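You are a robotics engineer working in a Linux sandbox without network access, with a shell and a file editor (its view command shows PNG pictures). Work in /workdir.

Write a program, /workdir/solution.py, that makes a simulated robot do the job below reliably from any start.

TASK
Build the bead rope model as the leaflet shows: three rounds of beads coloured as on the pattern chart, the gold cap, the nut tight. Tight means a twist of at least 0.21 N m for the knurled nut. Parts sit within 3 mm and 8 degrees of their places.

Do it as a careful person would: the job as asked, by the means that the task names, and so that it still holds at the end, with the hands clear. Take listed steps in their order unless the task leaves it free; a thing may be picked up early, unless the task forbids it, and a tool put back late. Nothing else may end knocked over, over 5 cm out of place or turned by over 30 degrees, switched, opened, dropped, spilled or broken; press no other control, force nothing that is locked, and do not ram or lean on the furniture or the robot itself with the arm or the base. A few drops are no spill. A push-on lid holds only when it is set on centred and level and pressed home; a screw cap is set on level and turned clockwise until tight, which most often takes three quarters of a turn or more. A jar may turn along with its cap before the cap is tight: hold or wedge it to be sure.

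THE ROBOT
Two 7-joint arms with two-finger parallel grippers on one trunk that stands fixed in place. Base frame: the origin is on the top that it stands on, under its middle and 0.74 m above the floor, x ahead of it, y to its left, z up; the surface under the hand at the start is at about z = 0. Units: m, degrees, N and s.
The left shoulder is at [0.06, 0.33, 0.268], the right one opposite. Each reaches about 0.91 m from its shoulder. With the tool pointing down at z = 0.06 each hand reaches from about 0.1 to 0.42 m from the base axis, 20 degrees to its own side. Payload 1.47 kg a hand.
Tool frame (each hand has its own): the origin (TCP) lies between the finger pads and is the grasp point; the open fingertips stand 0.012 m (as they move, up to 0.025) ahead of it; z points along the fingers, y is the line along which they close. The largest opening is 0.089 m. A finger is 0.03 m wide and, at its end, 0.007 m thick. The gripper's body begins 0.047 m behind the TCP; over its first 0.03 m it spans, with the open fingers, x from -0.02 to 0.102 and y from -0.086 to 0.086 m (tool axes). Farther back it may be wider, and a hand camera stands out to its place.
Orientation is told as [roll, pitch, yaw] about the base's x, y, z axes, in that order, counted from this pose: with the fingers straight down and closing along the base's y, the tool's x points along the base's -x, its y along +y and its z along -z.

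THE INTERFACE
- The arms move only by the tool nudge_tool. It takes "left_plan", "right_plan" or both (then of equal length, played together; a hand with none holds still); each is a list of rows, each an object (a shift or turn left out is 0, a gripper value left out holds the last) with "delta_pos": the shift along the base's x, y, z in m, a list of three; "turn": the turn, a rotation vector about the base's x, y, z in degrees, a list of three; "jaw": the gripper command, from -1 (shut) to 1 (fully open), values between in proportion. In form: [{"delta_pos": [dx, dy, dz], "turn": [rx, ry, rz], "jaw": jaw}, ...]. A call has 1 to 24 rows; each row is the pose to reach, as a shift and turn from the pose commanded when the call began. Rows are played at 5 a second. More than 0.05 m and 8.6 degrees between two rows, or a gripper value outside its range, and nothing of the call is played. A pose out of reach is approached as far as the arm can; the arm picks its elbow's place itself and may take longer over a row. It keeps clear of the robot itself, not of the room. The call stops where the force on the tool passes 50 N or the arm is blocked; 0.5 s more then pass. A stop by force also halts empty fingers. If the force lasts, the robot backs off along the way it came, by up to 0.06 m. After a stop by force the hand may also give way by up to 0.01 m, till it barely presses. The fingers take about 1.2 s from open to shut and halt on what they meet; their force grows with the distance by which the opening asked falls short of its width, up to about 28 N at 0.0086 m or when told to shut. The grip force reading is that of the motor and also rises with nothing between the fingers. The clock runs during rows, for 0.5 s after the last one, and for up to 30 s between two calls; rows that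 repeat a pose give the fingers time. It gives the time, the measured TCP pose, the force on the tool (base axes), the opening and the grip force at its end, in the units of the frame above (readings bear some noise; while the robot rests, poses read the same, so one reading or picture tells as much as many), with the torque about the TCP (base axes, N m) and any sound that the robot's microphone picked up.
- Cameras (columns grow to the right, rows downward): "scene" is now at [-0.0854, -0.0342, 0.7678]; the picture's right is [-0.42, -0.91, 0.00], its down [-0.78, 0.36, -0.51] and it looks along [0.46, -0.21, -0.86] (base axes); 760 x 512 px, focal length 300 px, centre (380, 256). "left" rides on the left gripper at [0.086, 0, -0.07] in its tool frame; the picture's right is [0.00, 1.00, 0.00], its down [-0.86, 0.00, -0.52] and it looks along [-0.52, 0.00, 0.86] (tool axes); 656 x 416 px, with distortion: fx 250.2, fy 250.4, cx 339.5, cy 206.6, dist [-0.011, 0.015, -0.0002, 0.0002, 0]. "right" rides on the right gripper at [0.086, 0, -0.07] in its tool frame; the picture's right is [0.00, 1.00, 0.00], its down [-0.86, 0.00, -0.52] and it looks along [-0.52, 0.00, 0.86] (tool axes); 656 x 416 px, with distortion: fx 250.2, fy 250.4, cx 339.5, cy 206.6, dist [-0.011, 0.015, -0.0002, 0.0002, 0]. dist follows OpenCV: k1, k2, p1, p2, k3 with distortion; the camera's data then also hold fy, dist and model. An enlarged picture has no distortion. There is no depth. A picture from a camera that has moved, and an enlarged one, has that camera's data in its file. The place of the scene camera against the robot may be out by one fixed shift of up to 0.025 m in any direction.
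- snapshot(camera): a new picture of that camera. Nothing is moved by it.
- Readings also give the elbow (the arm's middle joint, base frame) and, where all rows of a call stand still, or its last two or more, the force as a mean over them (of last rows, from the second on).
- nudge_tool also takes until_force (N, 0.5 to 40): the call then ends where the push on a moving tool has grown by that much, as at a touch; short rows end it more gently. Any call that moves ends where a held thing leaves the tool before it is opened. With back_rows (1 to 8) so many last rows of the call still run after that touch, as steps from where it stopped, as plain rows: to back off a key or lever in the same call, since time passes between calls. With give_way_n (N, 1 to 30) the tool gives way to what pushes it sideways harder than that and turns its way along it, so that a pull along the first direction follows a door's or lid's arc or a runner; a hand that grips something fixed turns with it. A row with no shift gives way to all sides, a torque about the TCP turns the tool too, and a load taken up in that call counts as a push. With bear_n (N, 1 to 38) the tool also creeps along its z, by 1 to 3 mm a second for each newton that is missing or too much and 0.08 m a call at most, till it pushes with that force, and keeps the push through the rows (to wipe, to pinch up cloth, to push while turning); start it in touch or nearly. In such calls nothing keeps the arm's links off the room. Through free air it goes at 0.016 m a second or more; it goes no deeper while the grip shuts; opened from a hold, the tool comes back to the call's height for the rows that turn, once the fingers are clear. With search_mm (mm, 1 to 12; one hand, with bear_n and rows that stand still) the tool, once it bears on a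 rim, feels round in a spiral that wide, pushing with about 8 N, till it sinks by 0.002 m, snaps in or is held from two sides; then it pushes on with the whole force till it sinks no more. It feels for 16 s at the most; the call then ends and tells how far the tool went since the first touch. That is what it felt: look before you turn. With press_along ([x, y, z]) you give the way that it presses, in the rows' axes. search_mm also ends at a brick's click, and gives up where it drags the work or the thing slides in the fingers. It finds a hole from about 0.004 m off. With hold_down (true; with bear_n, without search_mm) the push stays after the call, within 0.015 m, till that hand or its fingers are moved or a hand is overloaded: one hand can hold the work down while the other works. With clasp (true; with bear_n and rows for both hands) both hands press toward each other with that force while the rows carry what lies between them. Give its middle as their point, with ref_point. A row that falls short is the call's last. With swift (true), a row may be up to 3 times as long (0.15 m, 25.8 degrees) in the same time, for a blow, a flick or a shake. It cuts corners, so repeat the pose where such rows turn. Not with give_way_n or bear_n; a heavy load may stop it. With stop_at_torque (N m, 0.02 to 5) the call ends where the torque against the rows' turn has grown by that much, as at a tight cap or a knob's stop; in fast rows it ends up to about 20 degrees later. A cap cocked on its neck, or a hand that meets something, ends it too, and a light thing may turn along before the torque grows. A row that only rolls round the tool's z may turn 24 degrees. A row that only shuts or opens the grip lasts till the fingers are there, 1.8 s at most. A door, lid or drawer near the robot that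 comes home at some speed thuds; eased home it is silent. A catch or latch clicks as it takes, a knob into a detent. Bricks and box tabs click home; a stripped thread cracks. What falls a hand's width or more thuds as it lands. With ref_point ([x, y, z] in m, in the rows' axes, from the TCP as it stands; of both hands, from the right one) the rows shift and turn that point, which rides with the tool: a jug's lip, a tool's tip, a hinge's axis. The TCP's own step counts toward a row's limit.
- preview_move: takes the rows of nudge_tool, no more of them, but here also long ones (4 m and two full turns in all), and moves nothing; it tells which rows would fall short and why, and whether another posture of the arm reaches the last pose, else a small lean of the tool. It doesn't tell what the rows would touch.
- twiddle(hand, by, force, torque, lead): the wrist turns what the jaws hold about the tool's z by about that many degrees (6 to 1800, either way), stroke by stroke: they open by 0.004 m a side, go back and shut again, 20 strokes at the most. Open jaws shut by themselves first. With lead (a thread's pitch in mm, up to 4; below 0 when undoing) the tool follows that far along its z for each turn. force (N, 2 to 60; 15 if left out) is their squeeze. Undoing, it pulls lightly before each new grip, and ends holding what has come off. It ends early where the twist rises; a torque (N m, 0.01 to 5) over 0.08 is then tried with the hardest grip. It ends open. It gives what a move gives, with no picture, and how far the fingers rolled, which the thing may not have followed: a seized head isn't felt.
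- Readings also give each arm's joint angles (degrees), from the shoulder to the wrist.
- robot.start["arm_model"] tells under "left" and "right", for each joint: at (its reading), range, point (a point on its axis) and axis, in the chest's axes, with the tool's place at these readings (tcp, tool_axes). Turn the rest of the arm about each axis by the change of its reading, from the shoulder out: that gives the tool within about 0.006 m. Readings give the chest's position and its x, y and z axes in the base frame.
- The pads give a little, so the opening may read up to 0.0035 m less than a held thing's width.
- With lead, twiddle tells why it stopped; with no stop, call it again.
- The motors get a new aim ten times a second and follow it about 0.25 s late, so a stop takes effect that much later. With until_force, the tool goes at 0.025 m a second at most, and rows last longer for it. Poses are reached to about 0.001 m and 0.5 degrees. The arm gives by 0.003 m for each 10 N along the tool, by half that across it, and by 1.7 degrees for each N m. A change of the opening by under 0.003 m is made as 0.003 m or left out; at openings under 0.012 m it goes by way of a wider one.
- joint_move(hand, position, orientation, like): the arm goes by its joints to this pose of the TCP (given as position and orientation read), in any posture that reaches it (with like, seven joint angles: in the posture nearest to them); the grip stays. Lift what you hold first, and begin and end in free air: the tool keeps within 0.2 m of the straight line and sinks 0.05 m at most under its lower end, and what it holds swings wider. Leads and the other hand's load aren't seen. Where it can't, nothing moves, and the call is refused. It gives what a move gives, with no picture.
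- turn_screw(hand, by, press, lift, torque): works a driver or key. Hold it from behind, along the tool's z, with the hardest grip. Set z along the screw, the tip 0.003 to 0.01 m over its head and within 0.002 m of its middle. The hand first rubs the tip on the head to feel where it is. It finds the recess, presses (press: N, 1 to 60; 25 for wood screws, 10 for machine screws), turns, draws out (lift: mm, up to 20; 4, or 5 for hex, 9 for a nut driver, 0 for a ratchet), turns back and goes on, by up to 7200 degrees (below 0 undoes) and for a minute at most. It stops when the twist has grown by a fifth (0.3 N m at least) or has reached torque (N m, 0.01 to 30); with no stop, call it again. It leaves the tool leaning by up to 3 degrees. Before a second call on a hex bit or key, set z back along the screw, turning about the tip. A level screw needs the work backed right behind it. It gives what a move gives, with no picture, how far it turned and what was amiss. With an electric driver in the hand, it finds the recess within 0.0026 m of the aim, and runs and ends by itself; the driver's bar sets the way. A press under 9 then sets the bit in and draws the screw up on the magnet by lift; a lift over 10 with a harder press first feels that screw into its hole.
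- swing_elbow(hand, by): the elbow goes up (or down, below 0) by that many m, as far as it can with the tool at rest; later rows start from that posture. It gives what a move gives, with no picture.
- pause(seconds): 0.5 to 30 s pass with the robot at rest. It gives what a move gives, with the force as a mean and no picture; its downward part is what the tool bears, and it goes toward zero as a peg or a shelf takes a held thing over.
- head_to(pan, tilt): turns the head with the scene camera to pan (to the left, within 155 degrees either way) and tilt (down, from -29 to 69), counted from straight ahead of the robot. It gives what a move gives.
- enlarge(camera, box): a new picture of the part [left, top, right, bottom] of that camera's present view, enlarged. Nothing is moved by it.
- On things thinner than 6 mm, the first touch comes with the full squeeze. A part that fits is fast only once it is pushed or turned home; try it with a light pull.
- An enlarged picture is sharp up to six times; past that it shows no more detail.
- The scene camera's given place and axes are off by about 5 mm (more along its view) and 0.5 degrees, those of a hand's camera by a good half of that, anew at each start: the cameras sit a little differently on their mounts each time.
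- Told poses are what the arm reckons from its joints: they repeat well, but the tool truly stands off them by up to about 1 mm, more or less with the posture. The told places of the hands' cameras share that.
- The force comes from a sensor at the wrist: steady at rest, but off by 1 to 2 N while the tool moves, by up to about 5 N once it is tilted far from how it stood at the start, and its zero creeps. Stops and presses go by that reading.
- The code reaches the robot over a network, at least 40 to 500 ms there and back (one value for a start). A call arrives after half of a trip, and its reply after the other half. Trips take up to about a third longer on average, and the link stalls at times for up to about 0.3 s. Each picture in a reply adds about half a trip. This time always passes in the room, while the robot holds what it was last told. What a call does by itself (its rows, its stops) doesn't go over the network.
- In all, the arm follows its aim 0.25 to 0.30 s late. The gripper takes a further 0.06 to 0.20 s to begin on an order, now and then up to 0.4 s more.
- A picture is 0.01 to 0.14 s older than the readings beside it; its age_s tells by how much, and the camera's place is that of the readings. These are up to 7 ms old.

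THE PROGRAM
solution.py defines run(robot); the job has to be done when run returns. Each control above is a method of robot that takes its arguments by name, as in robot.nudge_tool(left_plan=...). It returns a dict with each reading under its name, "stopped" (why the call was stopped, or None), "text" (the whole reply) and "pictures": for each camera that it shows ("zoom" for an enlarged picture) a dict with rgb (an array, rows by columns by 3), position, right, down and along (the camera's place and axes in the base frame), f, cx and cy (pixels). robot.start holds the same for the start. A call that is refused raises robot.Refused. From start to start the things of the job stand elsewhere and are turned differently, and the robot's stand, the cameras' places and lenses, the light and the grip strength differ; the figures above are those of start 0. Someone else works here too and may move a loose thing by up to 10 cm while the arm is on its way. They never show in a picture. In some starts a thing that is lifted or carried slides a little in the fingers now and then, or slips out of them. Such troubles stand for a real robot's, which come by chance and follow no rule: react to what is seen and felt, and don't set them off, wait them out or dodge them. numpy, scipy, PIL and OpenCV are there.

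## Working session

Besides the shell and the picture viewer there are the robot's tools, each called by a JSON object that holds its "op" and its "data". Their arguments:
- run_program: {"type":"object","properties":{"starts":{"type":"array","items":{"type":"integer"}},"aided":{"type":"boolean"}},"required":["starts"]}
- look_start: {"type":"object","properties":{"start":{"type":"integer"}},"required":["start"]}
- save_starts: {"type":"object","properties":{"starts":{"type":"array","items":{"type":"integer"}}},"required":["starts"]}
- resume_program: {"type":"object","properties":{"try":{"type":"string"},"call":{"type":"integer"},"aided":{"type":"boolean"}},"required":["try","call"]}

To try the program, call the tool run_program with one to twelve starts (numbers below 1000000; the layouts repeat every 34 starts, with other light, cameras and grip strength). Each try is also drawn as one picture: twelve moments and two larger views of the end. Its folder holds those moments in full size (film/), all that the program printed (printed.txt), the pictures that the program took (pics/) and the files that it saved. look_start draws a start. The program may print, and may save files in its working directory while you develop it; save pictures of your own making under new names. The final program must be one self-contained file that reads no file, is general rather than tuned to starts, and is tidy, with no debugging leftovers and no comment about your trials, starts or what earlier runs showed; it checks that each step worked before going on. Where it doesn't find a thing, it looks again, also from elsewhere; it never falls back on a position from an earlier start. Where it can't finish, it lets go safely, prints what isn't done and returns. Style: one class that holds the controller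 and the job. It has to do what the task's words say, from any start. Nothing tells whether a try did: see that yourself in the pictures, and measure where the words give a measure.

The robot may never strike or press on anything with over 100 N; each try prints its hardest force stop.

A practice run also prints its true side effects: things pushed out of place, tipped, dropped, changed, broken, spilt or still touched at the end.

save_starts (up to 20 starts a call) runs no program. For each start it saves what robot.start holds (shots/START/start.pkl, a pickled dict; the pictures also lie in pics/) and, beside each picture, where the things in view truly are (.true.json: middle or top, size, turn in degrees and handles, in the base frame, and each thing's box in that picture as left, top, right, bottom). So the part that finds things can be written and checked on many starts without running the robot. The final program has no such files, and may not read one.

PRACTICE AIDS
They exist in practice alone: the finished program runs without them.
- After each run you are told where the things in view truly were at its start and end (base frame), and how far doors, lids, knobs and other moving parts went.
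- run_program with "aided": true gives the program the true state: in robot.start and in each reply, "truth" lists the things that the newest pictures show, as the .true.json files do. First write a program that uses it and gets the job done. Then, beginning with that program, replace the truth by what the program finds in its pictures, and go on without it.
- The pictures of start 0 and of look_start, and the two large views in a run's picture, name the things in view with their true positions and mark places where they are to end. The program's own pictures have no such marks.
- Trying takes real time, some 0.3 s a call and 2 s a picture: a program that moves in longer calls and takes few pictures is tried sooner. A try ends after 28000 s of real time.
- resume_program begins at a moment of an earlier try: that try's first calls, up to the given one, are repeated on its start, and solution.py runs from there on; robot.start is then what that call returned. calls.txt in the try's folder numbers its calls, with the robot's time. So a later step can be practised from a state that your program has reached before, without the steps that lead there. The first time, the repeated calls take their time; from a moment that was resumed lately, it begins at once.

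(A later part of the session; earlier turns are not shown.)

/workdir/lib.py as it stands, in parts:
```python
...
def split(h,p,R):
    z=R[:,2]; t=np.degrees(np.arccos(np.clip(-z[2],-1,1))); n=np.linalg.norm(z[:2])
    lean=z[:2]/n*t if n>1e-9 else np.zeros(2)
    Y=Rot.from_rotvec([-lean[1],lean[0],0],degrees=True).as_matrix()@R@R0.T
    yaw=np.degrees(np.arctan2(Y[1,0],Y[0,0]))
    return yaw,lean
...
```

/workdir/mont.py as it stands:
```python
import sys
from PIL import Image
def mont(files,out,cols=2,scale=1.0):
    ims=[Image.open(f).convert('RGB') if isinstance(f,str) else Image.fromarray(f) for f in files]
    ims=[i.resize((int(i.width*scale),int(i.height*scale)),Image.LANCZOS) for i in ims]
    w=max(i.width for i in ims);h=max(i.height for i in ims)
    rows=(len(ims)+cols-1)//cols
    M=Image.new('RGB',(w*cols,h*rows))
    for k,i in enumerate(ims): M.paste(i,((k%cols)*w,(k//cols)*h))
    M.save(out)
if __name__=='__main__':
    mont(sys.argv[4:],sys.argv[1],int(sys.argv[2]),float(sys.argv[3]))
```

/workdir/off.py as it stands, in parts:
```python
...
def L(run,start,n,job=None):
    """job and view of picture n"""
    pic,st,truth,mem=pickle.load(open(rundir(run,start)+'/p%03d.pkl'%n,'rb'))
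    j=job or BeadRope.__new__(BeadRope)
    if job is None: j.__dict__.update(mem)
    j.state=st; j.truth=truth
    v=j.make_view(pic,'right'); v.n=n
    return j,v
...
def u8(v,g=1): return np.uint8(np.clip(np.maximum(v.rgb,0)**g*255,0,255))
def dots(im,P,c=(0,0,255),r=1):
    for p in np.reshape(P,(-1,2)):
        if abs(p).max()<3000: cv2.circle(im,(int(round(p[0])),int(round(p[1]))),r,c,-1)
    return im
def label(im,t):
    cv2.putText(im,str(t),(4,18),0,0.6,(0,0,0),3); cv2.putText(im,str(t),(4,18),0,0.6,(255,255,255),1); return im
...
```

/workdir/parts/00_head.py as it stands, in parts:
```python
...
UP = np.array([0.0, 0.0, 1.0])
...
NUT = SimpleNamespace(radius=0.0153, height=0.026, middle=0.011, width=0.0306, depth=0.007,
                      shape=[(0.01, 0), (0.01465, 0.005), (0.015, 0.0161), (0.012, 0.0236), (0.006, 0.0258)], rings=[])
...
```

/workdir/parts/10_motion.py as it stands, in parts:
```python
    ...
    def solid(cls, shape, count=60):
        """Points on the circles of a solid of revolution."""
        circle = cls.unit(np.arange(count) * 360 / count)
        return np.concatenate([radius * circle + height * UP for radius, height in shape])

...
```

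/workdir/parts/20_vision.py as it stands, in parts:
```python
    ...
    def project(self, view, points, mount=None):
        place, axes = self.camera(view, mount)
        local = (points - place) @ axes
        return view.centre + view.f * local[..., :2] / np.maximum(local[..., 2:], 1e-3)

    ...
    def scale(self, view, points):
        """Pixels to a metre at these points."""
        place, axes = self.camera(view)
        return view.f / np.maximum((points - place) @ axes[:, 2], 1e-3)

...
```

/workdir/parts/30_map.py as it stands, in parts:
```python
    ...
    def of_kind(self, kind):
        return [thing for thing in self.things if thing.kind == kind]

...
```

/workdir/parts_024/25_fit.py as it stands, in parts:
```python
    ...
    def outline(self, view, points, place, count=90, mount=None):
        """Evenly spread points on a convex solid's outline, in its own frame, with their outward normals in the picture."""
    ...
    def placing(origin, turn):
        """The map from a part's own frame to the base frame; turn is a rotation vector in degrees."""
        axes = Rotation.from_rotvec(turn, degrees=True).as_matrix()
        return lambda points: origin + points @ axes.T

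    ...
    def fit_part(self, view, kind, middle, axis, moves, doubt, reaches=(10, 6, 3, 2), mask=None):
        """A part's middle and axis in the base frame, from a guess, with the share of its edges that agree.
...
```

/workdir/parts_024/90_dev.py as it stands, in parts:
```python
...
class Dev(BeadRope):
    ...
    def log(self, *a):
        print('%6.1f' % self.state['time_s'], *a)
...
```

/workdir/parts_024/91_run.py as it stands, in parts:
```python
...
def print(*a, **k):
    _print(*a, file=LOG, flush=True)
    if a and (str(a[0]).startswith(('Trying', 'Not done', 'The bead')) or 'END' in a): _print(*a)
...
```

```bash
cd /workdir; cat parts/90_dev.py parts/91_run.py parts/93_drop.py; cat t37.py; cat off.py ed.py
```

```text
# ---------------- development tail
import pickle, time, traceback, copy
np.set_printoptions(precision=4, suppress=True, linewidth=200)
T0 = time.time()
class Cut(Exception): pass
class Dev(BeadRope):
    n = 0
    truth = None
    quiet = ()
    def log(self, *a):
        print('%6.1f' % self.state['time_s'], *a)
    def memory(self):
        return {k: copy.deepcopy(v) for k, v in self.__dict__.items() if k not in ('robot', 'state')}
    def order(self, control, **kw):
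        r = super().order(control, **kw)
        if control == 'twiddle' or r.get('stopped') or r.get('sound') or 'short' in r['text'] or 'heard' in r['text'] or 'sound' in r['text']:
            self.log('REPLY', control, str(r.get('stopped'))[:90], r.get('sound'), '|', ' / '.join(l for l in r['text'].split('\n') if not l.startswith(('left_', 'right_j', 'right_e', 'right_o', 'right_f', 'stopped in', 'right joints', 'chest', 'time_s', 'head', 'truth')))[:600])
        return r
    def make_view(self, picture, hand='right'):
        self.n += 1
        st = {k: v for k, v in self.state.items() if k not in ('pictures', 'arm_model', 'text', 'truth')}
        pickle.dump((picture, st, self.truth, self.memory()), open('p%03d.pkl' % self.n, 'wb'))
        v = super().make_view(picture, hand); v.n = self.n
        return v
    def true(self, name, near):
        c = [t for t in self.truth or [] if name in t['name']]
        if not c: return None
        t = min(c, key=lambda t: np.linalg.norm(np.array(t['centre']) - near))
        return np.array(t['centre']), t['yaw'], t['tilt']

class Spy:
    def __init__(self, robot):
        self._r = robot; self.start = robot.start; self.Refused = robot.Refused; self.job = None; self.count = 0
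    def __getattr__(self, name):
        f = getattr(self._r, name)
        def g(**kw):
            if self.count > 2200 or time.time() - T0 > 2400: raise Cut('dev limit')
            r = f(**kw); self.count += 1
            if name in ('snapshot', 'enlarge'): self.job.truth = r.get('truth')
            return r
        return g

def wrap(name, show):
    f = getattr(BeadRope, name)
    def g(self, *a, **kw):
        r = f(self, *a, **kw)
        s = show(self, r, *a, **kw)
        if s is not None: self.log('c%d p%d' % (self.robot.count, self.n), name, s)
        return r
    setattr(Dev, name, g)
R = lambda x, k=1: None if x is None else np.round(np.asarray(x, float) * k, 1).tolist()

LOG = open('log.txt', 'w')
_print = print
def print(*a, **k):
    _print(*a, file=LOG, flush=True)
    if a and (str(a[0]).startswith(('Trying', 'Not done', 'The bead')) or 'END' in a): _print(*a)
wrap('calibrate', lambda s, r: (R(s.mount['right'][:3], 1e3), R(np.degrees(s.mount['right'][3:])), s.stand))
wrap('survey', lambda s, r: ([''.join(c[0] for c in x) for x in s.plan], s.stand, s.boards, len(s.things)))
wrap('plan_grip', lambda s, r, *a: 'NONE' if r is None else (r[0].kind, R(r[0].place[:2], 1e3), R(s.polar(r[1])[3:]), [round(float(w[2]), 2) for w in r[2]], a[1]))
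wrap('take', lambda s, r, *a: (s.width(), s.held and R(s.held.middle, 1e3)))
wrap('fit_resting', lambda s, r, v, t: 'NONE' if r is None else (round(r.share, 2), R((r.middle - t.place)[:2], 1e3), R(r.axis)))
wrap('in_reach', lambda s, r, w: None if r else (R(s.polar(w[-1])[[0,3,4]]), R(s.polar(w[-1])[1],1e3)))
def fh(s, r, v):
    p, A = s.tool(); t = s.true(s.held.kind, p + A @ s.held.middle)
    out = ['NONE'] if r is None else [round(r.share, 2), R(r.middle, 1e3), R(np.degrees(r.axis[:2]))]
    if t and np.linalg.norm(t[0] - p) < 0.04: out += ['true', R((t[0] - p) @ A, 1e3), t[2]]
    return out
wrap('fit_held', fh)
wrap('fit_stand', lambda s, r, *a, **k: 'NONE' if r is None else R(r, [1e3, 1e3, 1]))
wrap('lower', lambda s, r, pin, yaw, h, f: (pin, R([h, r], 1e3), s.state['right_wrist_force']))
def sa(s, r, kind, middle, view):
    fit = s.fit_part(view, kind, middle, UP, np.eye(3)[[0, 1, 2, 0, 1]], [0.001, 0.001, 0.001, 2, 2], (6, 3, 2))
    return bool(r), kind, round(fit.share, 2), R(fit.middle - middle, 1e3), R(np.degrees(fit.axis[:2]))
wrap('seen_at', sa)
wrap('turn_nut', lambda s, r, d, z: (round(r, 2), R(s.pose()[:3] - s.pin_foot(None), 1e3), R(s.polar(s.pose())[3]), s.state['right_wrist_force'], s.width(), int(time.time() - T0)))
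wrap('grip_nut', lambda s, r, *a: (R(s.pose()[:3] - s.pin_foot(None), 1e3), r['right_wrist_force'], r['right_ft_torque'], s.state['right_wrist_force'], s.width(), int(time.time() - T0)))
wrap('right_posture', lambda s, r: None if abs(s.state['right_joint angles'][2]) < 18 else ('LEFT', s.state['right_joint angles']))
wrap('confirm', lambda s, r, t: (r, s.filled))
for name in ('look_round', 'measure_stand', 'put_down', 'recover', 'unwind'): wrap(name, lambda s, r, *a: (len(s.things), R(s.stand, [1e3, 1e3, 1])))
def run(robot):
    spy = Spy(robot); job = spy.job = Dev(spy)
    try:
        job.build()
        job.finish()
    except Exception:
        print('Trying CRASH', traceback.format_exc(limit=-3))
    pickle.dump(job.memory(), open('end.mem', 'wb')); job.log('END', int(time.time() - T0), 's real, calls', spy.count, job.filled, job.capped, job.nut_on, job.is_tight(), R(job.torques, 100))

LOG = open('log.txt', 'w')
_print = print
def print(*a, **k):
    _print(*a, file=LOG, flush=True)
    if a and (str(a[0]).startswith(('Trying', 'Not done', 'The bead')) or 'END' in a): _print(*a)
wrap('calibrate', lambda s, r: (R(s.mount['right'][:3], 1e3), R(np.degrees(s.mount['right'][3:])), s.stand))
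wrap('survey', lambda s, r: ([''.join(c[0] for c in x) for x in s.plan], s.stand, s.boards, len(s.things)))
wrap('plan_grip', lambda s, r, *a: 'NONE' if r is None else (r[0].kind, R(r[0].place[:2], 1e3), R(s.polar(r[1])[3:]), [round(float(w[2]), 2) for w in r[2]], a[1]))
wrap('take', lambda s, r, *a: (s.width(), s.held and R(s.held.middle, 1e3)))
wrap('fit_resting', lambda s, r, v, t: 'NONE' if r is None else (round(r.share, 2), R((r.middle - t.place)[:2], 1e3), R(r.axis)))
wrap('in_reach', lambda s, r, w: None if r else (R(s.polar(w[-1])[[0,3,4]]), R(s.polar(w[-1])[1],1e3)))
def fh(s, r, v):
    p, A = s.tool(); t = s.true(s.held.kind, p + A @ s.held.middle)
    out = ['NONE'] if r is None else [round(r.share, 2), R(r.middle, 1e3), R(np.degrees(r.axis[:2]))]
    if t and np.linalg.norm(t[0] - p) < 0.04: out += ['true', R((t[0] - p) @ A, 1e3), t[2]]
    return out
wrap('fit_held', fh)
wrap('fit_stand', lambda s, r, *a, **k: 'NONE' if r is None else R(r, [1e3, 1e3, 1]))
wrap('lower', lambda s, r, pin, yaw, h, f: (pin, R([h, r], 1e3), s.state['right_wrist_force']))
def sa(s, r, kind, middle, view):
    fit = s.fit_part(view, kind, middle, UP, np.eye(3)[[0, 1, 2, 0, 1]], [0.001, 0.001, 0.001, 2, 2], (6, 3, 2))
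    return bool(r), kind, round(fit.share, 2), R(fit.middle - middle, 1e3), R(np.degrees(fit.axis[:2]))
wrap('seen_at', sa)
wrap('turn_nut', lambda s, r, d, z: (round(r, 2), R(s.pose()[:3] - s.pin_foot(None), 1e3), R(s.polar(s.pose())[3]), s.state['right_wrist_force'], s.width(), int(time.time() - T0)))
wrap('grip_nut', lambda s, r, *a: (R(s.pose()[:3] - s.pin_foot(None), 1e3), r['right_wrist_force'], r['right_ft_torque'], s.state['right_wrist_force'], s.width(), int(time.time() - T0)))
wrap('right_posture', lambda s, r: None if abs(s.state['right_joint angles'][2]) < 18 else ('LEFT', s.state['right_joint angles']))
wrap('confirm', lambda s, r, t: (r, s.filled))
for name in ('look_round', 'measure_stand', 'put_down', 'recover', 'unwind'): wrap(name, lambda s, r, *a: (len(s.things), R(s.stand, [1e3, 1e3, 1])))
wrap('plan_rest', lambda s, r: (R(r[:3], 1e3), R(s.polar(r)[3:]), R(s.upright_pitch(s.held)), R(s.held.axis, 10)))
class Drop(Dev):
    dropped = None
    def memory(self):
        m = super().memory(); m.pop('rng', None); return m
    def fetch(self, kind, pin):
        super().fetch(kind, pin)
        if self.dropped is None: self.dropped = set(); self.rng = np.random.default_rng(int(self.stand[0] * 1e6))
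        key = kind if pin is None else sum(self.filled)
        if self.held is None or self.is_askew(self.held) or key in self.dropped or key not in (1, 3, 6, 9, 13, 16, 'nut'): return
        self.dropped.add(key)
        balls = self.obstacles()
        for _ in range(100):
            spot = self.pin_foot(None) + self.rng.uniform(0.085, 0.12) * self.unit(self.rng.uniform(0, 360))
            if self.clearance([np.array([spot[0], spot[1], 0.03, 0, 0])], 0.089, self.room_balls())[0] < 0.02: continue
            if min([1] + [np.linalg.norm(t.place[:2] - spot[:2]) for t in self.things]) < 0.05 or self.polar_radius(spot) > 0.58: continue
            pose = np.array([spot[0], spot[1], 0.19, self.bearing(spot) + self.rng.uniform(30, 120), self.rng.uniform(5, 25)])
            if len(self.workable(pose[None])) and self.clearance([pose], 0.05, balls)[0] > 0.02 and self.route(pose, 0.05) is not None: break
        else: return
        self.travel(pose)
        self.set_opening(0.05); self.move(pose * [1, 1, 1, 1, 0]) if 0 else None; self.set_opening(GRIP_OPENING)
        self.go(pose * [1, 1, 1, 1, 0])
        raise RuntimeError('TEST DROP %s %s' % (kind, key))
def run(robot):
    spy = Spy(robot); job = spy.job = Drop(spy)
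    try:
        job.build()
        job.finish()
    except Exception:
        print('Trying CRASH', traceback.format_exc(limit=-3))
    pickle.dump(job.memory(), open('end.mem', 'wb')); job.log('END', int(time.time() - T0), 's real, calls', spy.count, job.filled, job.capped, job.nut_on, job.is_tight(), R(job.torques, 100))
from off import *
import re
def knurl_axis(j,view,middle,dbg=None):
    scale=j.scale(view,middle); eye,cam=j.camera(view)
    shade=np.log(view.hsv[...,2]+0.02)
    band=cv2.GaussianBlur(shade,(0,0),S1*scale)-cv2.GaussianBlur(shade,(0,0),S2*scale)
    gx,gy=cv2.Sobel(band,cv2.CV_32F,1,0),cv2.Sobel(band,cv2.CV_32F,0,1)
    toward=(eye-middle)/np.linalg.norm(eye-middle)
    n=Rotation.align_vectors([toward],[UP])[0].apply(j.solid([(np.sin(a),np.cos(a)) for a in np.radians(np.arange(10,AMAX,2.))],120))
    pts=middle+0.0138*n; px=j.project(view,pts)
    a,b,c=(j.sample(cv2.GaussianBlur(t,(0,0),S3*scale),px) for t in (gx*gx,gx*gy,gy*gy))
    ang=0.5*np.arctan2(2*b,a-c); coh=np.hypot(a-c,2*b)/(a+c+1e-9); 
    across=np.stack([np.cos(ang),np.sin(ang),0*ang],1)@cam.T   # gradient direction
    along=np.stack([-np.sin(ang),np.cos(ang),0*ang],1)@cam.T
    rays=pts-eye; planes=np.cross(rays,along); t=np.cross(planes,n); m=np.cross(n,t); m/=np.linalg.norm(m,axis=1,keepdims=True)
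    w=coh**4*np.sqrt(1-(n@toward)**2)
    cand=j.solid([(np.sin(a),np.cos(a)) for a in np.radians(np.arange(0,91,3.))],120)
    sin2=1-(n@cand.T)**2+1e-6
    score=(w[:,None]*np.exp(-(m@cand.T)**2/sin2/0.03)).sum(0)/w.sum()
    if dbg is not None:
        for p,an,k in list(zip(px,ang,coh))[::13]:
            d=6*k**2*np.array([-np.sin(an),np.cos(an)]); cv2.line(dbg,tuple(np.int32(p-d)),tuple(np.int32(p+d)),(255,255,0),1)
    return cand[score.argmax()],score.max()
S1,S2,S3,AMAX=[float(x) for x in sys.argv[1:5]] if len(sys.argv)>4 else (0.00025,0.001,0.0008,56)
keys=[]
for f in sorted(glob.glob('runs/02[0-9]_start*/log.txt')):
    Ls=open(f).read().split('\n'); kind=None
    for l in Ls:
        m=re.search(r"plan_grip \('(\w+)'",l)
        if m: kind=m.group(1)
        m=re.search(r" p(\d+) fit_resting",l)
        if m and kind=='nut': keys.append((int(f[5:8]),int(re.search(r'start(\d+)',f).group(1)),int(m.group(1))))
if __name__=='__main__':
  ims=[]
  for k in keys:
    j,v=L(*k); th=j.of_kind('nut')[0]
    mid=np.append(th.place[:2],0.013)
    fit=j.fit_part(v,'nut',mid,UP,np.eye(3)[[0,1,2,0,1]],[0.003,0.003,0.0003,0.1,0.1],(16,10,6))
    mid=fit.middle+0.0015*UP
    im=u8(v,0.5); a,s=knurl_axis(j,v,mid,im)
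    print(k,R(np.degrees(np.arccos(a[2]))),R(np.degrees(np.arctan2(a[1],a[0]))),round(s,2))
    c=j.project(v,mid); r=0.02*j.scale(v,mid); M=np.array([[90/r,0,90-c[0]*90/r],[0,90/r,90-c[1]*90/r]])
    cv2.line(im,tuple(np.int32(c)),tuple(np.int32(j.project(v,mid+0.0138*a))),(255,0,0),2)
    ims.append(label(cv2.warpAffine(im,M,(180,180),flags=cv2.INTER_CUBIC),'%d %d'%(k[1],k[2])))
  mont(ims,'v/a.png',11,1)
import numpy as np, cv2, time, json, pickle, glob, copy, sys
from mont import mont
exec(''.join(open(f).read() for f in sorted(glob.glob('/workdir/parts/[0-8]*.py'))))
np.set_printoptions(precision=4,suppress=True,linewidth=200)
def rundir(run,start): return '/workdir/runs/%03d_start%d'%(run,start)
def L(run,start,n,job=None):
    """job and view of picture n"""
    pic,st,truth,mem=pickle.load(open(rundir(run,start)+'/p%03d.pkl'%n,'rb'))
    j=job or BeadRope.__new__(BeadRope)
    if job is None: j.__dict__.update(mem)
    j.state=st; j.truth=truth
    v=j.make_view(pic,'right'); v.n=n
    return j,v
def count(run,start): return len(glob.glob(rundir(run,start)+'/p*.pkl'))
def u8(v,g=1): return np.uint8(np.clip(np.maximum(v.rgb,0)**g*255,0,255))
def dots(im,P,c=(0,0,255),r=1):
    for p in np.reshape(P,(-1,2)):
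        if abs(p).max()<3000: cv2.circle(im,(int(round(p[0])),int(round(p[1]))),r,c,-1)
    return im
def label(im,t):
    cv2.putText(im,str(t),(4,18),0,0.6,(0,0,0),3); cv2.putText(im,str(t),(4,18),0,0.6,(255,255,255),1); return im
R=lambda x,k=1: None if x is None else np.round(np.asarray(x,float)*k,1).tolist()
def sub(f,a,b,n=1):
    s=open(f).read(); assert s.count(a)>=1,(f,a); 
    assert n is None or s.count(a)==n,(f,a,s.count(a))
    open(f,'w').write(s.replace(a,b))
H='parts/00_head.py'; M='parts/10_motion.py'; V='parts/20_vision.py'; F='parts/25_fit.py'; P='parts/30_map.py'; J='parts/40_job.py'
```

```bash
cd /workdir; for s in 51 38 34 42; do echo == $s; grep -n -A40 "plan_grip ('nut'" runs/029_start$s/log.txt | cut -c1-170 | head -40; done
```

```text
== 51
232:1107.7 c695 p138 plan_grip ('nut', [662.5, -245.3], [190.0, 0.0], [0.2, 0.19], 0.0)
233-1118.0 c703 p141 fit_resting (0.54, [-5.8, -3.6], [0.8, 0.2, 0.5])
234-1118.0 c703 p141 take (0.0455, None)
235:1118.0 c703 p141 plan_grip ('nut', [661.9, -246.0], [190.1, -2.0], [0.19, 0.19], 0.0)
236-1126.5 c711 p144 fit_resting (0.66, [-3.6, -2.8], [-0.9, -0.3, -0.1])
237-1126.5 c711 p144 take (0.0455, None)
238:1126.5 c711 p144 plan_grip ('nut', [663.7, -245.4], [189.9, 2.0], [0.19, 0.19], 0.0)
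239-1134.8 c719 p147 fit_resting (0.56, [-6.6, -3.3], [0.8, 0.2, 0.5])
240-1134.8 c719 p147 take (0.0455, None)
241:1134.8 c719 p147 plan_grip ('nut', [661.5, -246.2], [220.3, -2.0], [0.19, 0.19], 0.0)
242-1143.9 c727 p150 fit_resting (0.7, [-4.7, -4.5], [0.6, 0.5, 0.6])
243-1143.9 c727 p150 take (0.0455, None)
244:1143.9 c727 p150 plan_grip ('nut', [661.7, -246.4], [211.6, -15.0], [0.19, 0.19], 0.0)
245-1152.7 c735 p153 fit_resting NONE
246-1152.7 c735 p153 take (0.0455, None)
247-1178.0 c750 p159 look_round (1, [517.6, -186.9, -65.1])
248:1178.0 c750 p159 plan_grip ('nut', [660.2, -244.8], [220.0, 0.0], [0.36, 0.19], 0.0)
249-1195.4 c760 p161 take (0.0455, None)
250:1195.4 c760 p161 plan_grip ('nut', [669.2, -240.0], [250.0, 0.0], [0.19, 0.19], 0.0)
251-1204.8 c768 p164 fit_resting (0.5, [-4.4, -4.0], [-0.5, -0.9, -0.0])
252-1204.8 c768 p164 take (0.0455, None)
253:1204.8 c768 p164 plan_grip ('nut', [662.7, -244.7], [55.2, -15.0], [0.19, 0.19], 0.0)
254-1222.7 c779 p167 fit_resting (0.54, [-0.1, 2.7], [-0.0, 0.0, 1.0])
255-1222.7 c779 p167 take (0.0455, None)
256:1222.7 c779 p167 plan_grip ('nut', [662.3, -246.0], [220.0, 0.0], [0.19, 0.19], 0.0)
257-1236.5 c787 p169 take (0.0455, None)
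258:1236.5 c787 p169 plan_grip ('nut', [669.2, -239.4], [100.0, 0.0], [0.19, 0.19], 0.0)
259-1247.5 c795 p172 fit_resting (0.46, [-4.9, -1.1], [-0.0, 0.0, 1.0])
260-1255.7 c799 p172 take (0.0296, [0.1, 0.0, 18.2])
261-1266.5 c805 p173 fit_held [0.97, [-1.4, -0.2, 18.9], [2.1, 0.1]]
262-1266.5 c805 p173 fit_stand [517.2, -187.0, -65.1]
263-1272.9 c810 p174 fit_held [0.94, [-1.4, -0.2, 18.9], [2.2, 0.3]]
264-1272.9 c810 p174 fit_stand [517.3, -187.2, -65.1]
265-1281.1 REPLY nudge_tool stopped in row 5 (right hand): the force on the tool changed by as much as was asked; the  None | right_position: [0.5178, -0.1876, 0.1611] / 
266-1281.1 c815 p174 lower (None, [124.0, 131.2], [-0.1, -1.1, 0.5])
267-1285.7 c816 p174 turn_nut (0.03, [-0.6, 0.4, 160.8], 180.0, [-3.7, -1.8, 8.1], 0.0296, 724)
268-1290.5 c820 p175 fit_stand [517.6, -186.6, -65.1]
269-1290.5 c820 p175 seen_at (True, 'nut', 0.54, [-0.5, -0.1, 0.2], [0.8, -0.6])
270-1290.5 c820 p175 confirm (True, [3, 3, 3, 3, 3, 3])
271-1299.5 c825 p176 fit_stand [517.2, -186.9, -65.1]
== 38
227: 922.8 c692 p134 plan_grip ('nut', [211.5, -304.7], [180.0, -20.0], [0.2, 0.19], 0.0)
228- 931.7 c700 p137 fit_resting (0.68, [-5.0, -1.7], [0.9, 0.3, 0.0])
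229- 931.7 c700 p137 take (0.0461, None)
230: 931.7 c700 p137 plan_grip ('nut', [211.4, -304.4], [189.5, -15.0], [0.19, 0.19], 0.0)
231- 938.7 c708 p140 fit_resting (0.66, [-3.5, -2.2], [-0.0, -0.0, 1.0])
232- 938.7 c708 p140 take (0.0461, None)
233: 938.7 c708 p140 plan_grip ('nut', [211.5, -304.1], [150.4, -20.0], [0.19, 0.19], 0.0)
234- 946.6 c716 p143 fit_resting (0.46, [-6.0, 0.1], [0.8, -0.4, 0.4])
235- 946.6 c716 p143 take (0.0461, None)
236: 946.6 c716 p143 plan_grip ('nut', [212.4, -303.9], [147.3, -15.0], [0.19, 0.19], 0.0)
237- 953.4 c724 p146 fit_resting (0.78, [-2.7, 0.3], [0.0, -0.0, 1.0])
238- 953.4 c724 p146 take (0.0461, None)
239: 953.4 c724 p146 plan_grip ('nut', [211.1, -304.3], [209.6, -20.0], [0.19, 0.19], 0.0)
240- 961.4 c732 p149 fit_resting (0.66, [-3.2, -3.4], [0.0, -0.0, 1.0])
241- 968.4 c736 p149 take (0.03, [4.3, -0.0, 19.6])
242- 977.8 REPLY nudge_tool stopped in row 12 (right hand): the force on the tool changed by as much as was asked; the None | right_position: [0.5019, -0.4473, 0.0312] / 
243- 980.4 c743 p149 put_down (1, [475.9, -298.3, -19.4])
244: 980.4 c743 p149 plan_grip ('nut', [499.4, -446.5], [180.0, 0.0], [0.19, 0.19], 0.0)
245- 986.5 c751 p152 fit_resting (0.68, [-5.2, -1.0], [-0.0, 0.0, 1.0])
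246- 993.4 c755 p152 take (0.03, [0.6, 0.0, 17.5])
247-1000.5 c760 p153 fit_held [1.0, [-0.0, -0.1, 18.1], [1.6, -0.0]]
248-1000.5 c760 p153 fit_stand [475.7, -298.3, -19.4]
249-1009.3 c768 p154 fit_held [0.97, [-0.1, -0.1, 18.1], [1.1, -0.1]]
250-1009.3 c768 p154 fit_stand [475.6, -298.5, -19.4]
251-1016.0 REPLY nudge_tool stopped in row 5 (right hand): the force on the tool changed by as much as was asked; the  None | right_position: [0.476, -0.2993, 0.1606] / r
252-1016.0 c773 p154 lower (None, [124.0, 131.5], [0.2, -0.5, 0.5])
253-1020.4 c774 p154 turn_nut (0.03, [-0.6, 0.2, 160.6], 179.9, [-4.9, -0.5, 8.1], 0.03, 608)
254-1024.6 c778 p155 fit_stand [475.7, -298.3, -19.4]
255-1024.6 c778 p155 seen_at (True, 'nut', 0.67, [0.4, 0.0, -0.0], [0.8, 0.2])
256-1024.6 c778 p155 confirm (True, [3, 3, 3, 3, 3, 3])
257-1032.2 c783 p156 fit_stand [475.7, -298.4, -19.4]
258-1041.2 c789 p156 grip_nut ([-0.1, 0.3, 149.0], [0.0, -0.4, 0.4], [0.08, 0.01, 0.01], [0.7, 0.0, 0.2], 0.0288, 626)
259-1106.5 REPLY twiddle None None | right_position: [0.4759, -0.2983, 0.1454] / right_wrist_force: [-0.6, -0.2, 0.3] / right_mean force: [-0.35, -0.12, 0.33] / right_gri
260-1110.2 c794 p157 fit_stand [475.8, -298.2, -19.4]
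261-1110.2 c794 p157 seen_at (True, 'nut', 0.86, [-0.8, -0.6, -0.9], [0.4, 0.0])
262-1110.2 c794 p157 confirm (True, [3, 3, 3, 3, 3, 3])
263-1122.4 c800 p158 fit_stand [475.6, -298.5, -19.4]
264-1132.8 c807 p158 grip_nut ([0.6, 0.0, 149.2], [-0.3, -0.4, 0.2], [0.08, -0.03, 0.01], [1.1, 1.2, 0.4], 0.0295, 769)
265-1194.9 REPLY twiddle the twist at the wrist rose to the torque asked for None | right_position: [0.4758, -0.2981, 0.1461] / right_wrist_force: [-0.6, -0.4, 0.3] / rig
266-1198.5 c812 p159 fit_stand [475.6, -298.2, -19.4]
== 34
236: 839.5 c729 p139 plan_grip ('nut', [665.8, -615.7], [230.0, 0.0], [0.2, 0.19], 0.0)
237- 847.6 c737 p142 fit_resting (0.64, [-4.7, -3.7], [0.7, 0.4, 0.6])
238- 847.6 c737 p142 take (0.0452, None)
239: 847.6 c737 p142 plan_grip ('nut', [664.1, -616.1], [229.7, 2.0], [0.19, 0.19], 0.0)
240- 852.8 c745 p145 fit_resting (0.7, [-4.3, -3.4], [0.7, 0.3, 0.6])
241- 859.4 c749 p145 take (0.03, [-4.9, -0.0, 21.3])
242- 870.0 REPLY nudge_tool stopped in row 11 (right hand): the force on the tool changed by as much as was asked; the None | right_position: [0.4727, -0.5314, 0.0342] / 
243- 872.6 c756 p145 put_down (1, [484.2, -252.3, -46.9])
244: 872.6 c756 p145 plan_grip ('nut', [484.4, -523.1], [180.0, 0.0], [0.19, 0.19], 0.0)
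245- 878.6 c761 p146 take (0.0448, None)
246: 878.6 c761 p146 plan_grip ('nut', [507.2, -513.7], [180.0, 0.0], [0.19, 0.19], 0.0)
247- 882.9 c769 p149 fit_resting (0.72, [-4.7, -1.6], [0.0, -0.0, 1.0])
248- 888.9 c773 p149 take (0.03, [0.2, -0.0, 17.6])
249- 897.8 c779 p150 fit_held [0.97, [0.4, 0.0, 17.1], [0.5, -0.2]]
250- 897.8 c779 p150 fit_stand [484.7, -252.8, -46.9]
251- 905.4 c787 p151 fit_held [0.97, [0.4, 0.0, 17.1], [-0.0, -0.3]]
252- 905.4 c787 p151 fit_stand [484.1, -252.8, -46.9]
253- 911.0 REPLY nudge_tool stopped in row 5 (right hand): the force on the tool changed by as much as was asked; the  None | right_position: [0.4848, -0.2532, 0.1599] / 
254- 911.0 c792 p151 lower (None, [124.0, 131.8], [1.1, 0.6, 0.2])
255- 915.2 c793 p151 turn_nut (0.03, [-0.3, 0.2, 159.5], 180.1, [-1.2, 1.2, 7.6], 0.0296, 566)
256- 919.3 c797 p152 fit_stand [484.1, -252.6, -46.9]
257- 919.3 c797 p152 seen_at (True, 'nut', 0.7, [0.7, 0.2, 0.3], [-0.2, 0.3])
258- 919.3 c797 p152 confirm (True, [3, 3, 3, 3, 3, 3])
259- 926.0 c802 p153 fit_stand [484.4, -252.7, -46.9]
260- 932.9 c807 p153 grip_nut ([0.3, -0.0, 149.0], [0.3, 0.5, 0.0], [-0.09, 0.04, 0.02], [0.7, 0.8, 0.1], 0.0288, 584)
261-1001.8 REPLY twiddle None None | right_position: [0.4845, -0.2522, 0.1468] / right_wrist_force: [0.3, 0.3, 0.0] / right_mean force: [0.3, 0.39, -0.05] / right_gripper
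262-1005.1 c812 p154 fit_stand [484.7, -252.3, -46.9]
263-1005.1 c812 p154 seen_at (True, 'nut', 0.89, [-1.1, -1.0, -0.5], [-0.1, 0.1])
264-1005.1 c812 p154 confirm (True, [3, 3, 3, 3, 3, 3])
265-1016.2 c818 p155 fit_stand [484.9, -252.6, -46.9]
266-1026.3 c826 p155 grip_nut ([-0.4, 0.1, 149.0], [0.5, 0.4, -0.3], [-0.08, 0.06, 0.02], [0.2, 0.0, -0.1], 0.0296, 767)
267-1089.7 REPLY twiddle the twist at the wrist rose to the torque asked for None | right_position: [0.4843, -0.2524, 0.1457] / right_wrist_force: [0.3, 0.5, -0.1] / righ
268-1092.9 c831 p156 fit_stand [484.3, -252.8, -46.9]
269-1092.9 c831 p156 seen_at (True, 'nut', 0.93, [0.7, 0.8, 0.5], [-0.4, -0.2])
270-1092.9 c831 p156 confirm (True, [3, 3, 3, 3, 3, 3])
271-1098.8 c836 p157 fit_stand [484.6, -252.6, -46.9]
272-1108.3 c844 p157 grip_nut ([0.0, -0.0, 149.2], [0.4, 0.2, -0.1], [-0.04, 0.05, 0.02], [0.1, 0.1, 0.2], 0.0296, 868)
273-1109.9 c845 p157 turn_nut (0.12, [-0.1, -0.0, 149.2], 285.1, [-3.9, -1.1, 7.7], 0.0296, 870)
274-1111.5 c846 p157 turn_nut (0.2, [0.0, -0.5, 148.2], 260.5, [-3.0, -1.4, 5.6], 0.0288, 873)
275-1113.1 c847 p157 turn_nut (0.32, [-0.2, -0.3, 147.9], 235.4, [-2.0, -1.3, 7.1], 0.0288, 876)
== 42
249: 975.5 c743 p148 plan_grip ('nut', [613.0, -345.3], [180.0, 0.0], [0.2, 0.19], 0.0)
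250- 982.8 c751 p151 fit_resting (0.6, [-4.6, -1.8], [0.8, -0.1, 0.6])
251- 982.8 c751 p151 take (0.0451, None)
252: 982.8 c751 p151 plan_grip ('nut', [613.5, -346.6], [176.4, -15.0], [0.19, 0.19], 0.0)
253- 989.2 c759 p154 fit_resting (0.6, [0.5, -1.3], [0.0, -0.0, 1.0])
254- 989.2 c759 p154 take (0.0451, None)
255: 989.2 c759 p154 plan_grip ('nut', [619.0, -347.4], [150.0, 0.0], [0.19, 0.19], 0.0)
256- 996.0 c767 p157 fit_resting (0.66, [-4.7, -0.4], [0.0, 0.0, 1.0])
257-1003.0 c771 p157 take (0.0299, [-0.1, 0.0, 17.9])
258-1010.7 c776 p158 fit_held [0.97, [-1.0, -0.1, 18.6], [1.7, 0.8]]
259-1010.7 c776 p158 fit_stand [521.6, -187.2, -68.2]
260-1019.0 c784 p159 fit_held [0.88, [-0.9, -0.0, 18.5], [2.0, 0.7]]
261-1019.0 c784 p159 fit_stand [521.6, -187.0, -68.2]
262-1025.3 REPLY nudge_tool stopped in row 5 (right hand): the force on the tool changed by as much as was asked; the  None | right_position: [0.5221, -0.1876, 0.161] / r
263-1025.3 c789 p159 lower (None, [124.0, 131.5], [3.5, -0.3, -0.2])
264-1029.6 c790 p159 turn_nut (0.02, [-0.5, -0.2, 160.7], 180.1, [-0.4, -1.9, 5.2], 0.0299, 629)
265-1033.8 c794 p160 fit_stand [521.7, -186.6, -68.2]
266-1033.8 c794 p160 seen_at (True, 'nut', 0.64, [0.5, 0.0, 0.4], [0.6, 0.4])
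267-1033.8 c794 p160 confirm (True, [3, 3, 3, 3, 3, 3])
268-1041.2 c799 p161 fit_stand [521.9, -187.0, -68.2]
269-1052.1 c807 p161 grip_nut ([0.9, -0.2, 149.4], [0.5, -0.3, -0.2], [0.04, 0.07, 0.01], [1.4, 0.8, -0.1], 0.0293, 648)
270-1119.6 REPLY twiddle None None | right_position: [0.5215, -0.1869, 0.1457] / right_wrist_force: [0.3, -0.3, 0.0] / right_mean force: [0.17, -0.25, -0.1] / right_gripp
271-1123.8 c812 p162 fit_stand [522.0, -186.7, -68.2]
272-1123.8 c812 p162 seen_at (True, 'nut', 0.82, [-0.6, -0.5, -0.5], [-0.4, 0.3])
273-1123.8 c812 p162 confirm (True, [3, 3, 3, 3, 3, 3])
274-1135.6 c818 p163 fit_stand [521.8, -187.0, -68.2]
275-1146.0 c826 p163 grip_nut ([-0.3, 0.6, 149.5], [0.4, -0.1, -0.3], [0.02, 0.07, 0.01], [0.1, -0.7, -0.1], 0.0293, 901)
276-1209.1 REPLY twiddle the twist at the wrist rose to the torque asked for None | right_position: [0.5217, -0.1865, 0.1457] / right_wrist_force: [0.4, -0.5, -0.1] / rig
277-1212.7 c831 p164 fit_stand [521.8, -186.7, -68.2]
278-1212.7 c831 p164 seen_at (True, 'nut', 0.6, [0.0, 0.0, 0.1], [-0.2, -0.1])
279-1212.7 c831 p164 confirm (True, [3, 3, 3, 3, 3, 3])
280-1219.0 c836 p165 fit_stand [521.9, -186.7, -68.2]
281-1230.2 c844 p165 grip_nut ([0.7, -0.2, 148.9], [0.3, -0.4, 0.1], [0.07, 0.04, 0.02], [0.1, -0.7, 0.3], 0.0297, 1010)
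282-1231.9 c845 p165 turn_nut (0.13, [0.6, -0.3, 148.9], 285.2, [-3.7, -2.2, 7.8], 0.0297, 1013)
283-1233.6 c846 p165 turn_nut (0.22, [0.3, -0.1, 148.5], 260.4, [-5.6, -3.2, 9.9], 0.0293, 1016)
284-1235.3 c847 p165 turn_nut (0.28, [0.1, 0.0, 148.5], 235.7, [-0.9, -1.7, 7.8], 0.0288, 1019)
285-1237.0 c848 p165 turn_nut (0.49, [0.1, 0.1, 148.2], 210.7, [0.3, -0.5, 6.9], 0.0293, 1022)
286-1238.7 c849 p165 turn_nut (0.32, [-0.1, 0.1, 147.1], 185.6, [0.3, 0.3, 6.6], 0.0297, 1025)
287-1243.1 c853 p166 fit_stand [521.6, -186.7, -68.2]
288-1243.1 c853 p166 seen_at (True, 'nut', 0.83, [0.4, 0.1, 0.5], [0.2, -0.9])
```

```bash
cd /workdir; cat > t38.py <<'EOF'
from off import *
import re
keys=[]
for f in sorted(glob.glob('runs/02[0-9]_start*/log.txt')):
    Ls=open(f).read().split('\n'); kind=None
    for l in Ls:
        m=re.search(r"plan_grip \('(\w+)'",l)
        if m: kind=m.group(1)
        m=re.search(r" p(\d+) fit_resting",l)
        if m and kind=='nut': keys.append((int(f[5:8]),int(re.search(r'start(\d+)',f).group(1)),int(m.group(1))))
if __name__=='__main__':
  print(len(keys),keys)
  ims=[]
  sel=[k for k in keys if k[0]==29][:28]
  for k in sel:
    j,v=L(*k); th=j.of_kind('nut')[0]
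    part=NUT; moves=np.eye(3)[[0,1,2,0,1]]
    middles = np.append(th.place[:2], part.middle) + np.vstack([np.zeros(3), j.solid([(0.18 * part.radius, 0)], 6)])
    fit = max((j.fit_part(v, 'nut', m, UP, moves, [0.003, 0.003, 0.0003, 0.1, 0.1]) for m in middles), key=lambda o: o.share)
    im=u8(v,0.5)
    pl=j.placing(fit.middle-part.middle*UP,np.zeros(3))
    pts,n=j.outline(v,j.solid(part.shape,48),pl,50)
    dots(im,j.project(v,pl(pts)),(255,0,0),2); dots(im,j.project(v,th.place),(0,255,0),3)
    mid=fit.middle
    c=j.project(v,mid); r=0.026*j.scale(v,mid); M=np.array([[110/r,0,110-c[0]*110/r],[0,110/r,110-c[1]*110/r]])
    ims.append(label(cv2.warpAffine(im,M,(220,220),flags=cv2.INTER_CUBIC),'%d %d %.2f'%(k[1],k[2],fit.share)))
  mont(ims,'v/a.png',7,1)
EOF
rm -f v/a.png; python3 t38.py
```

```text
65 [(21, 10, 146), (21, 12, 143), (21, 14, 138), (21, 15, 144), (21, 16, 132), (21, 18, 150), (24, 13, 209), (24, 13, 213), (24, 13, 216), (24, 13, 219), (24, 13, 222), (24, 13, 225), (24, 13, 228), (24, 13, 237), (24, 13, 240), (24, 13, 243), (24, 13, 246), (24, 13, 249), (24, 13, 252), (24, 13, 255), (24, 13, 258), (24, 13, 261), (24, 13, 264), (24, 13, 267), (24, 13, 270), (24, 13, 273), (24, 13, 276), (24, 13, 279), (24, 13, 282), (24, 13, 285), (24, 3, 212), (26, 10, 182), (26, 11, 142), (26, 13, 146), (26, 18, 150), (26, 19, 135), (26, 3, 142), (26, 7, 147), (29, 34, 142), (29, 34, 145), (29, 34, 149), (29, 35, 145), (29, 35, 149), (29, 36, 132), (29, 38, 137), (29, 38, 140), (29, 38, 143), (29, 38, 146), (29, 38, 149), (29, 38, 152), (29, 39, 144), (29, 40, 146), (29, 42, 151), (29, 42, 154), (29, 42, 157), (29, 43, 141), (29, 46, 135), (29, 51, 141), (29, 51, 144), (29, 51, 147), (29, 51, 150), (29, 51, 153), (29, 51, 164), (29, 51, 167), (29, 51, 172)]
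```

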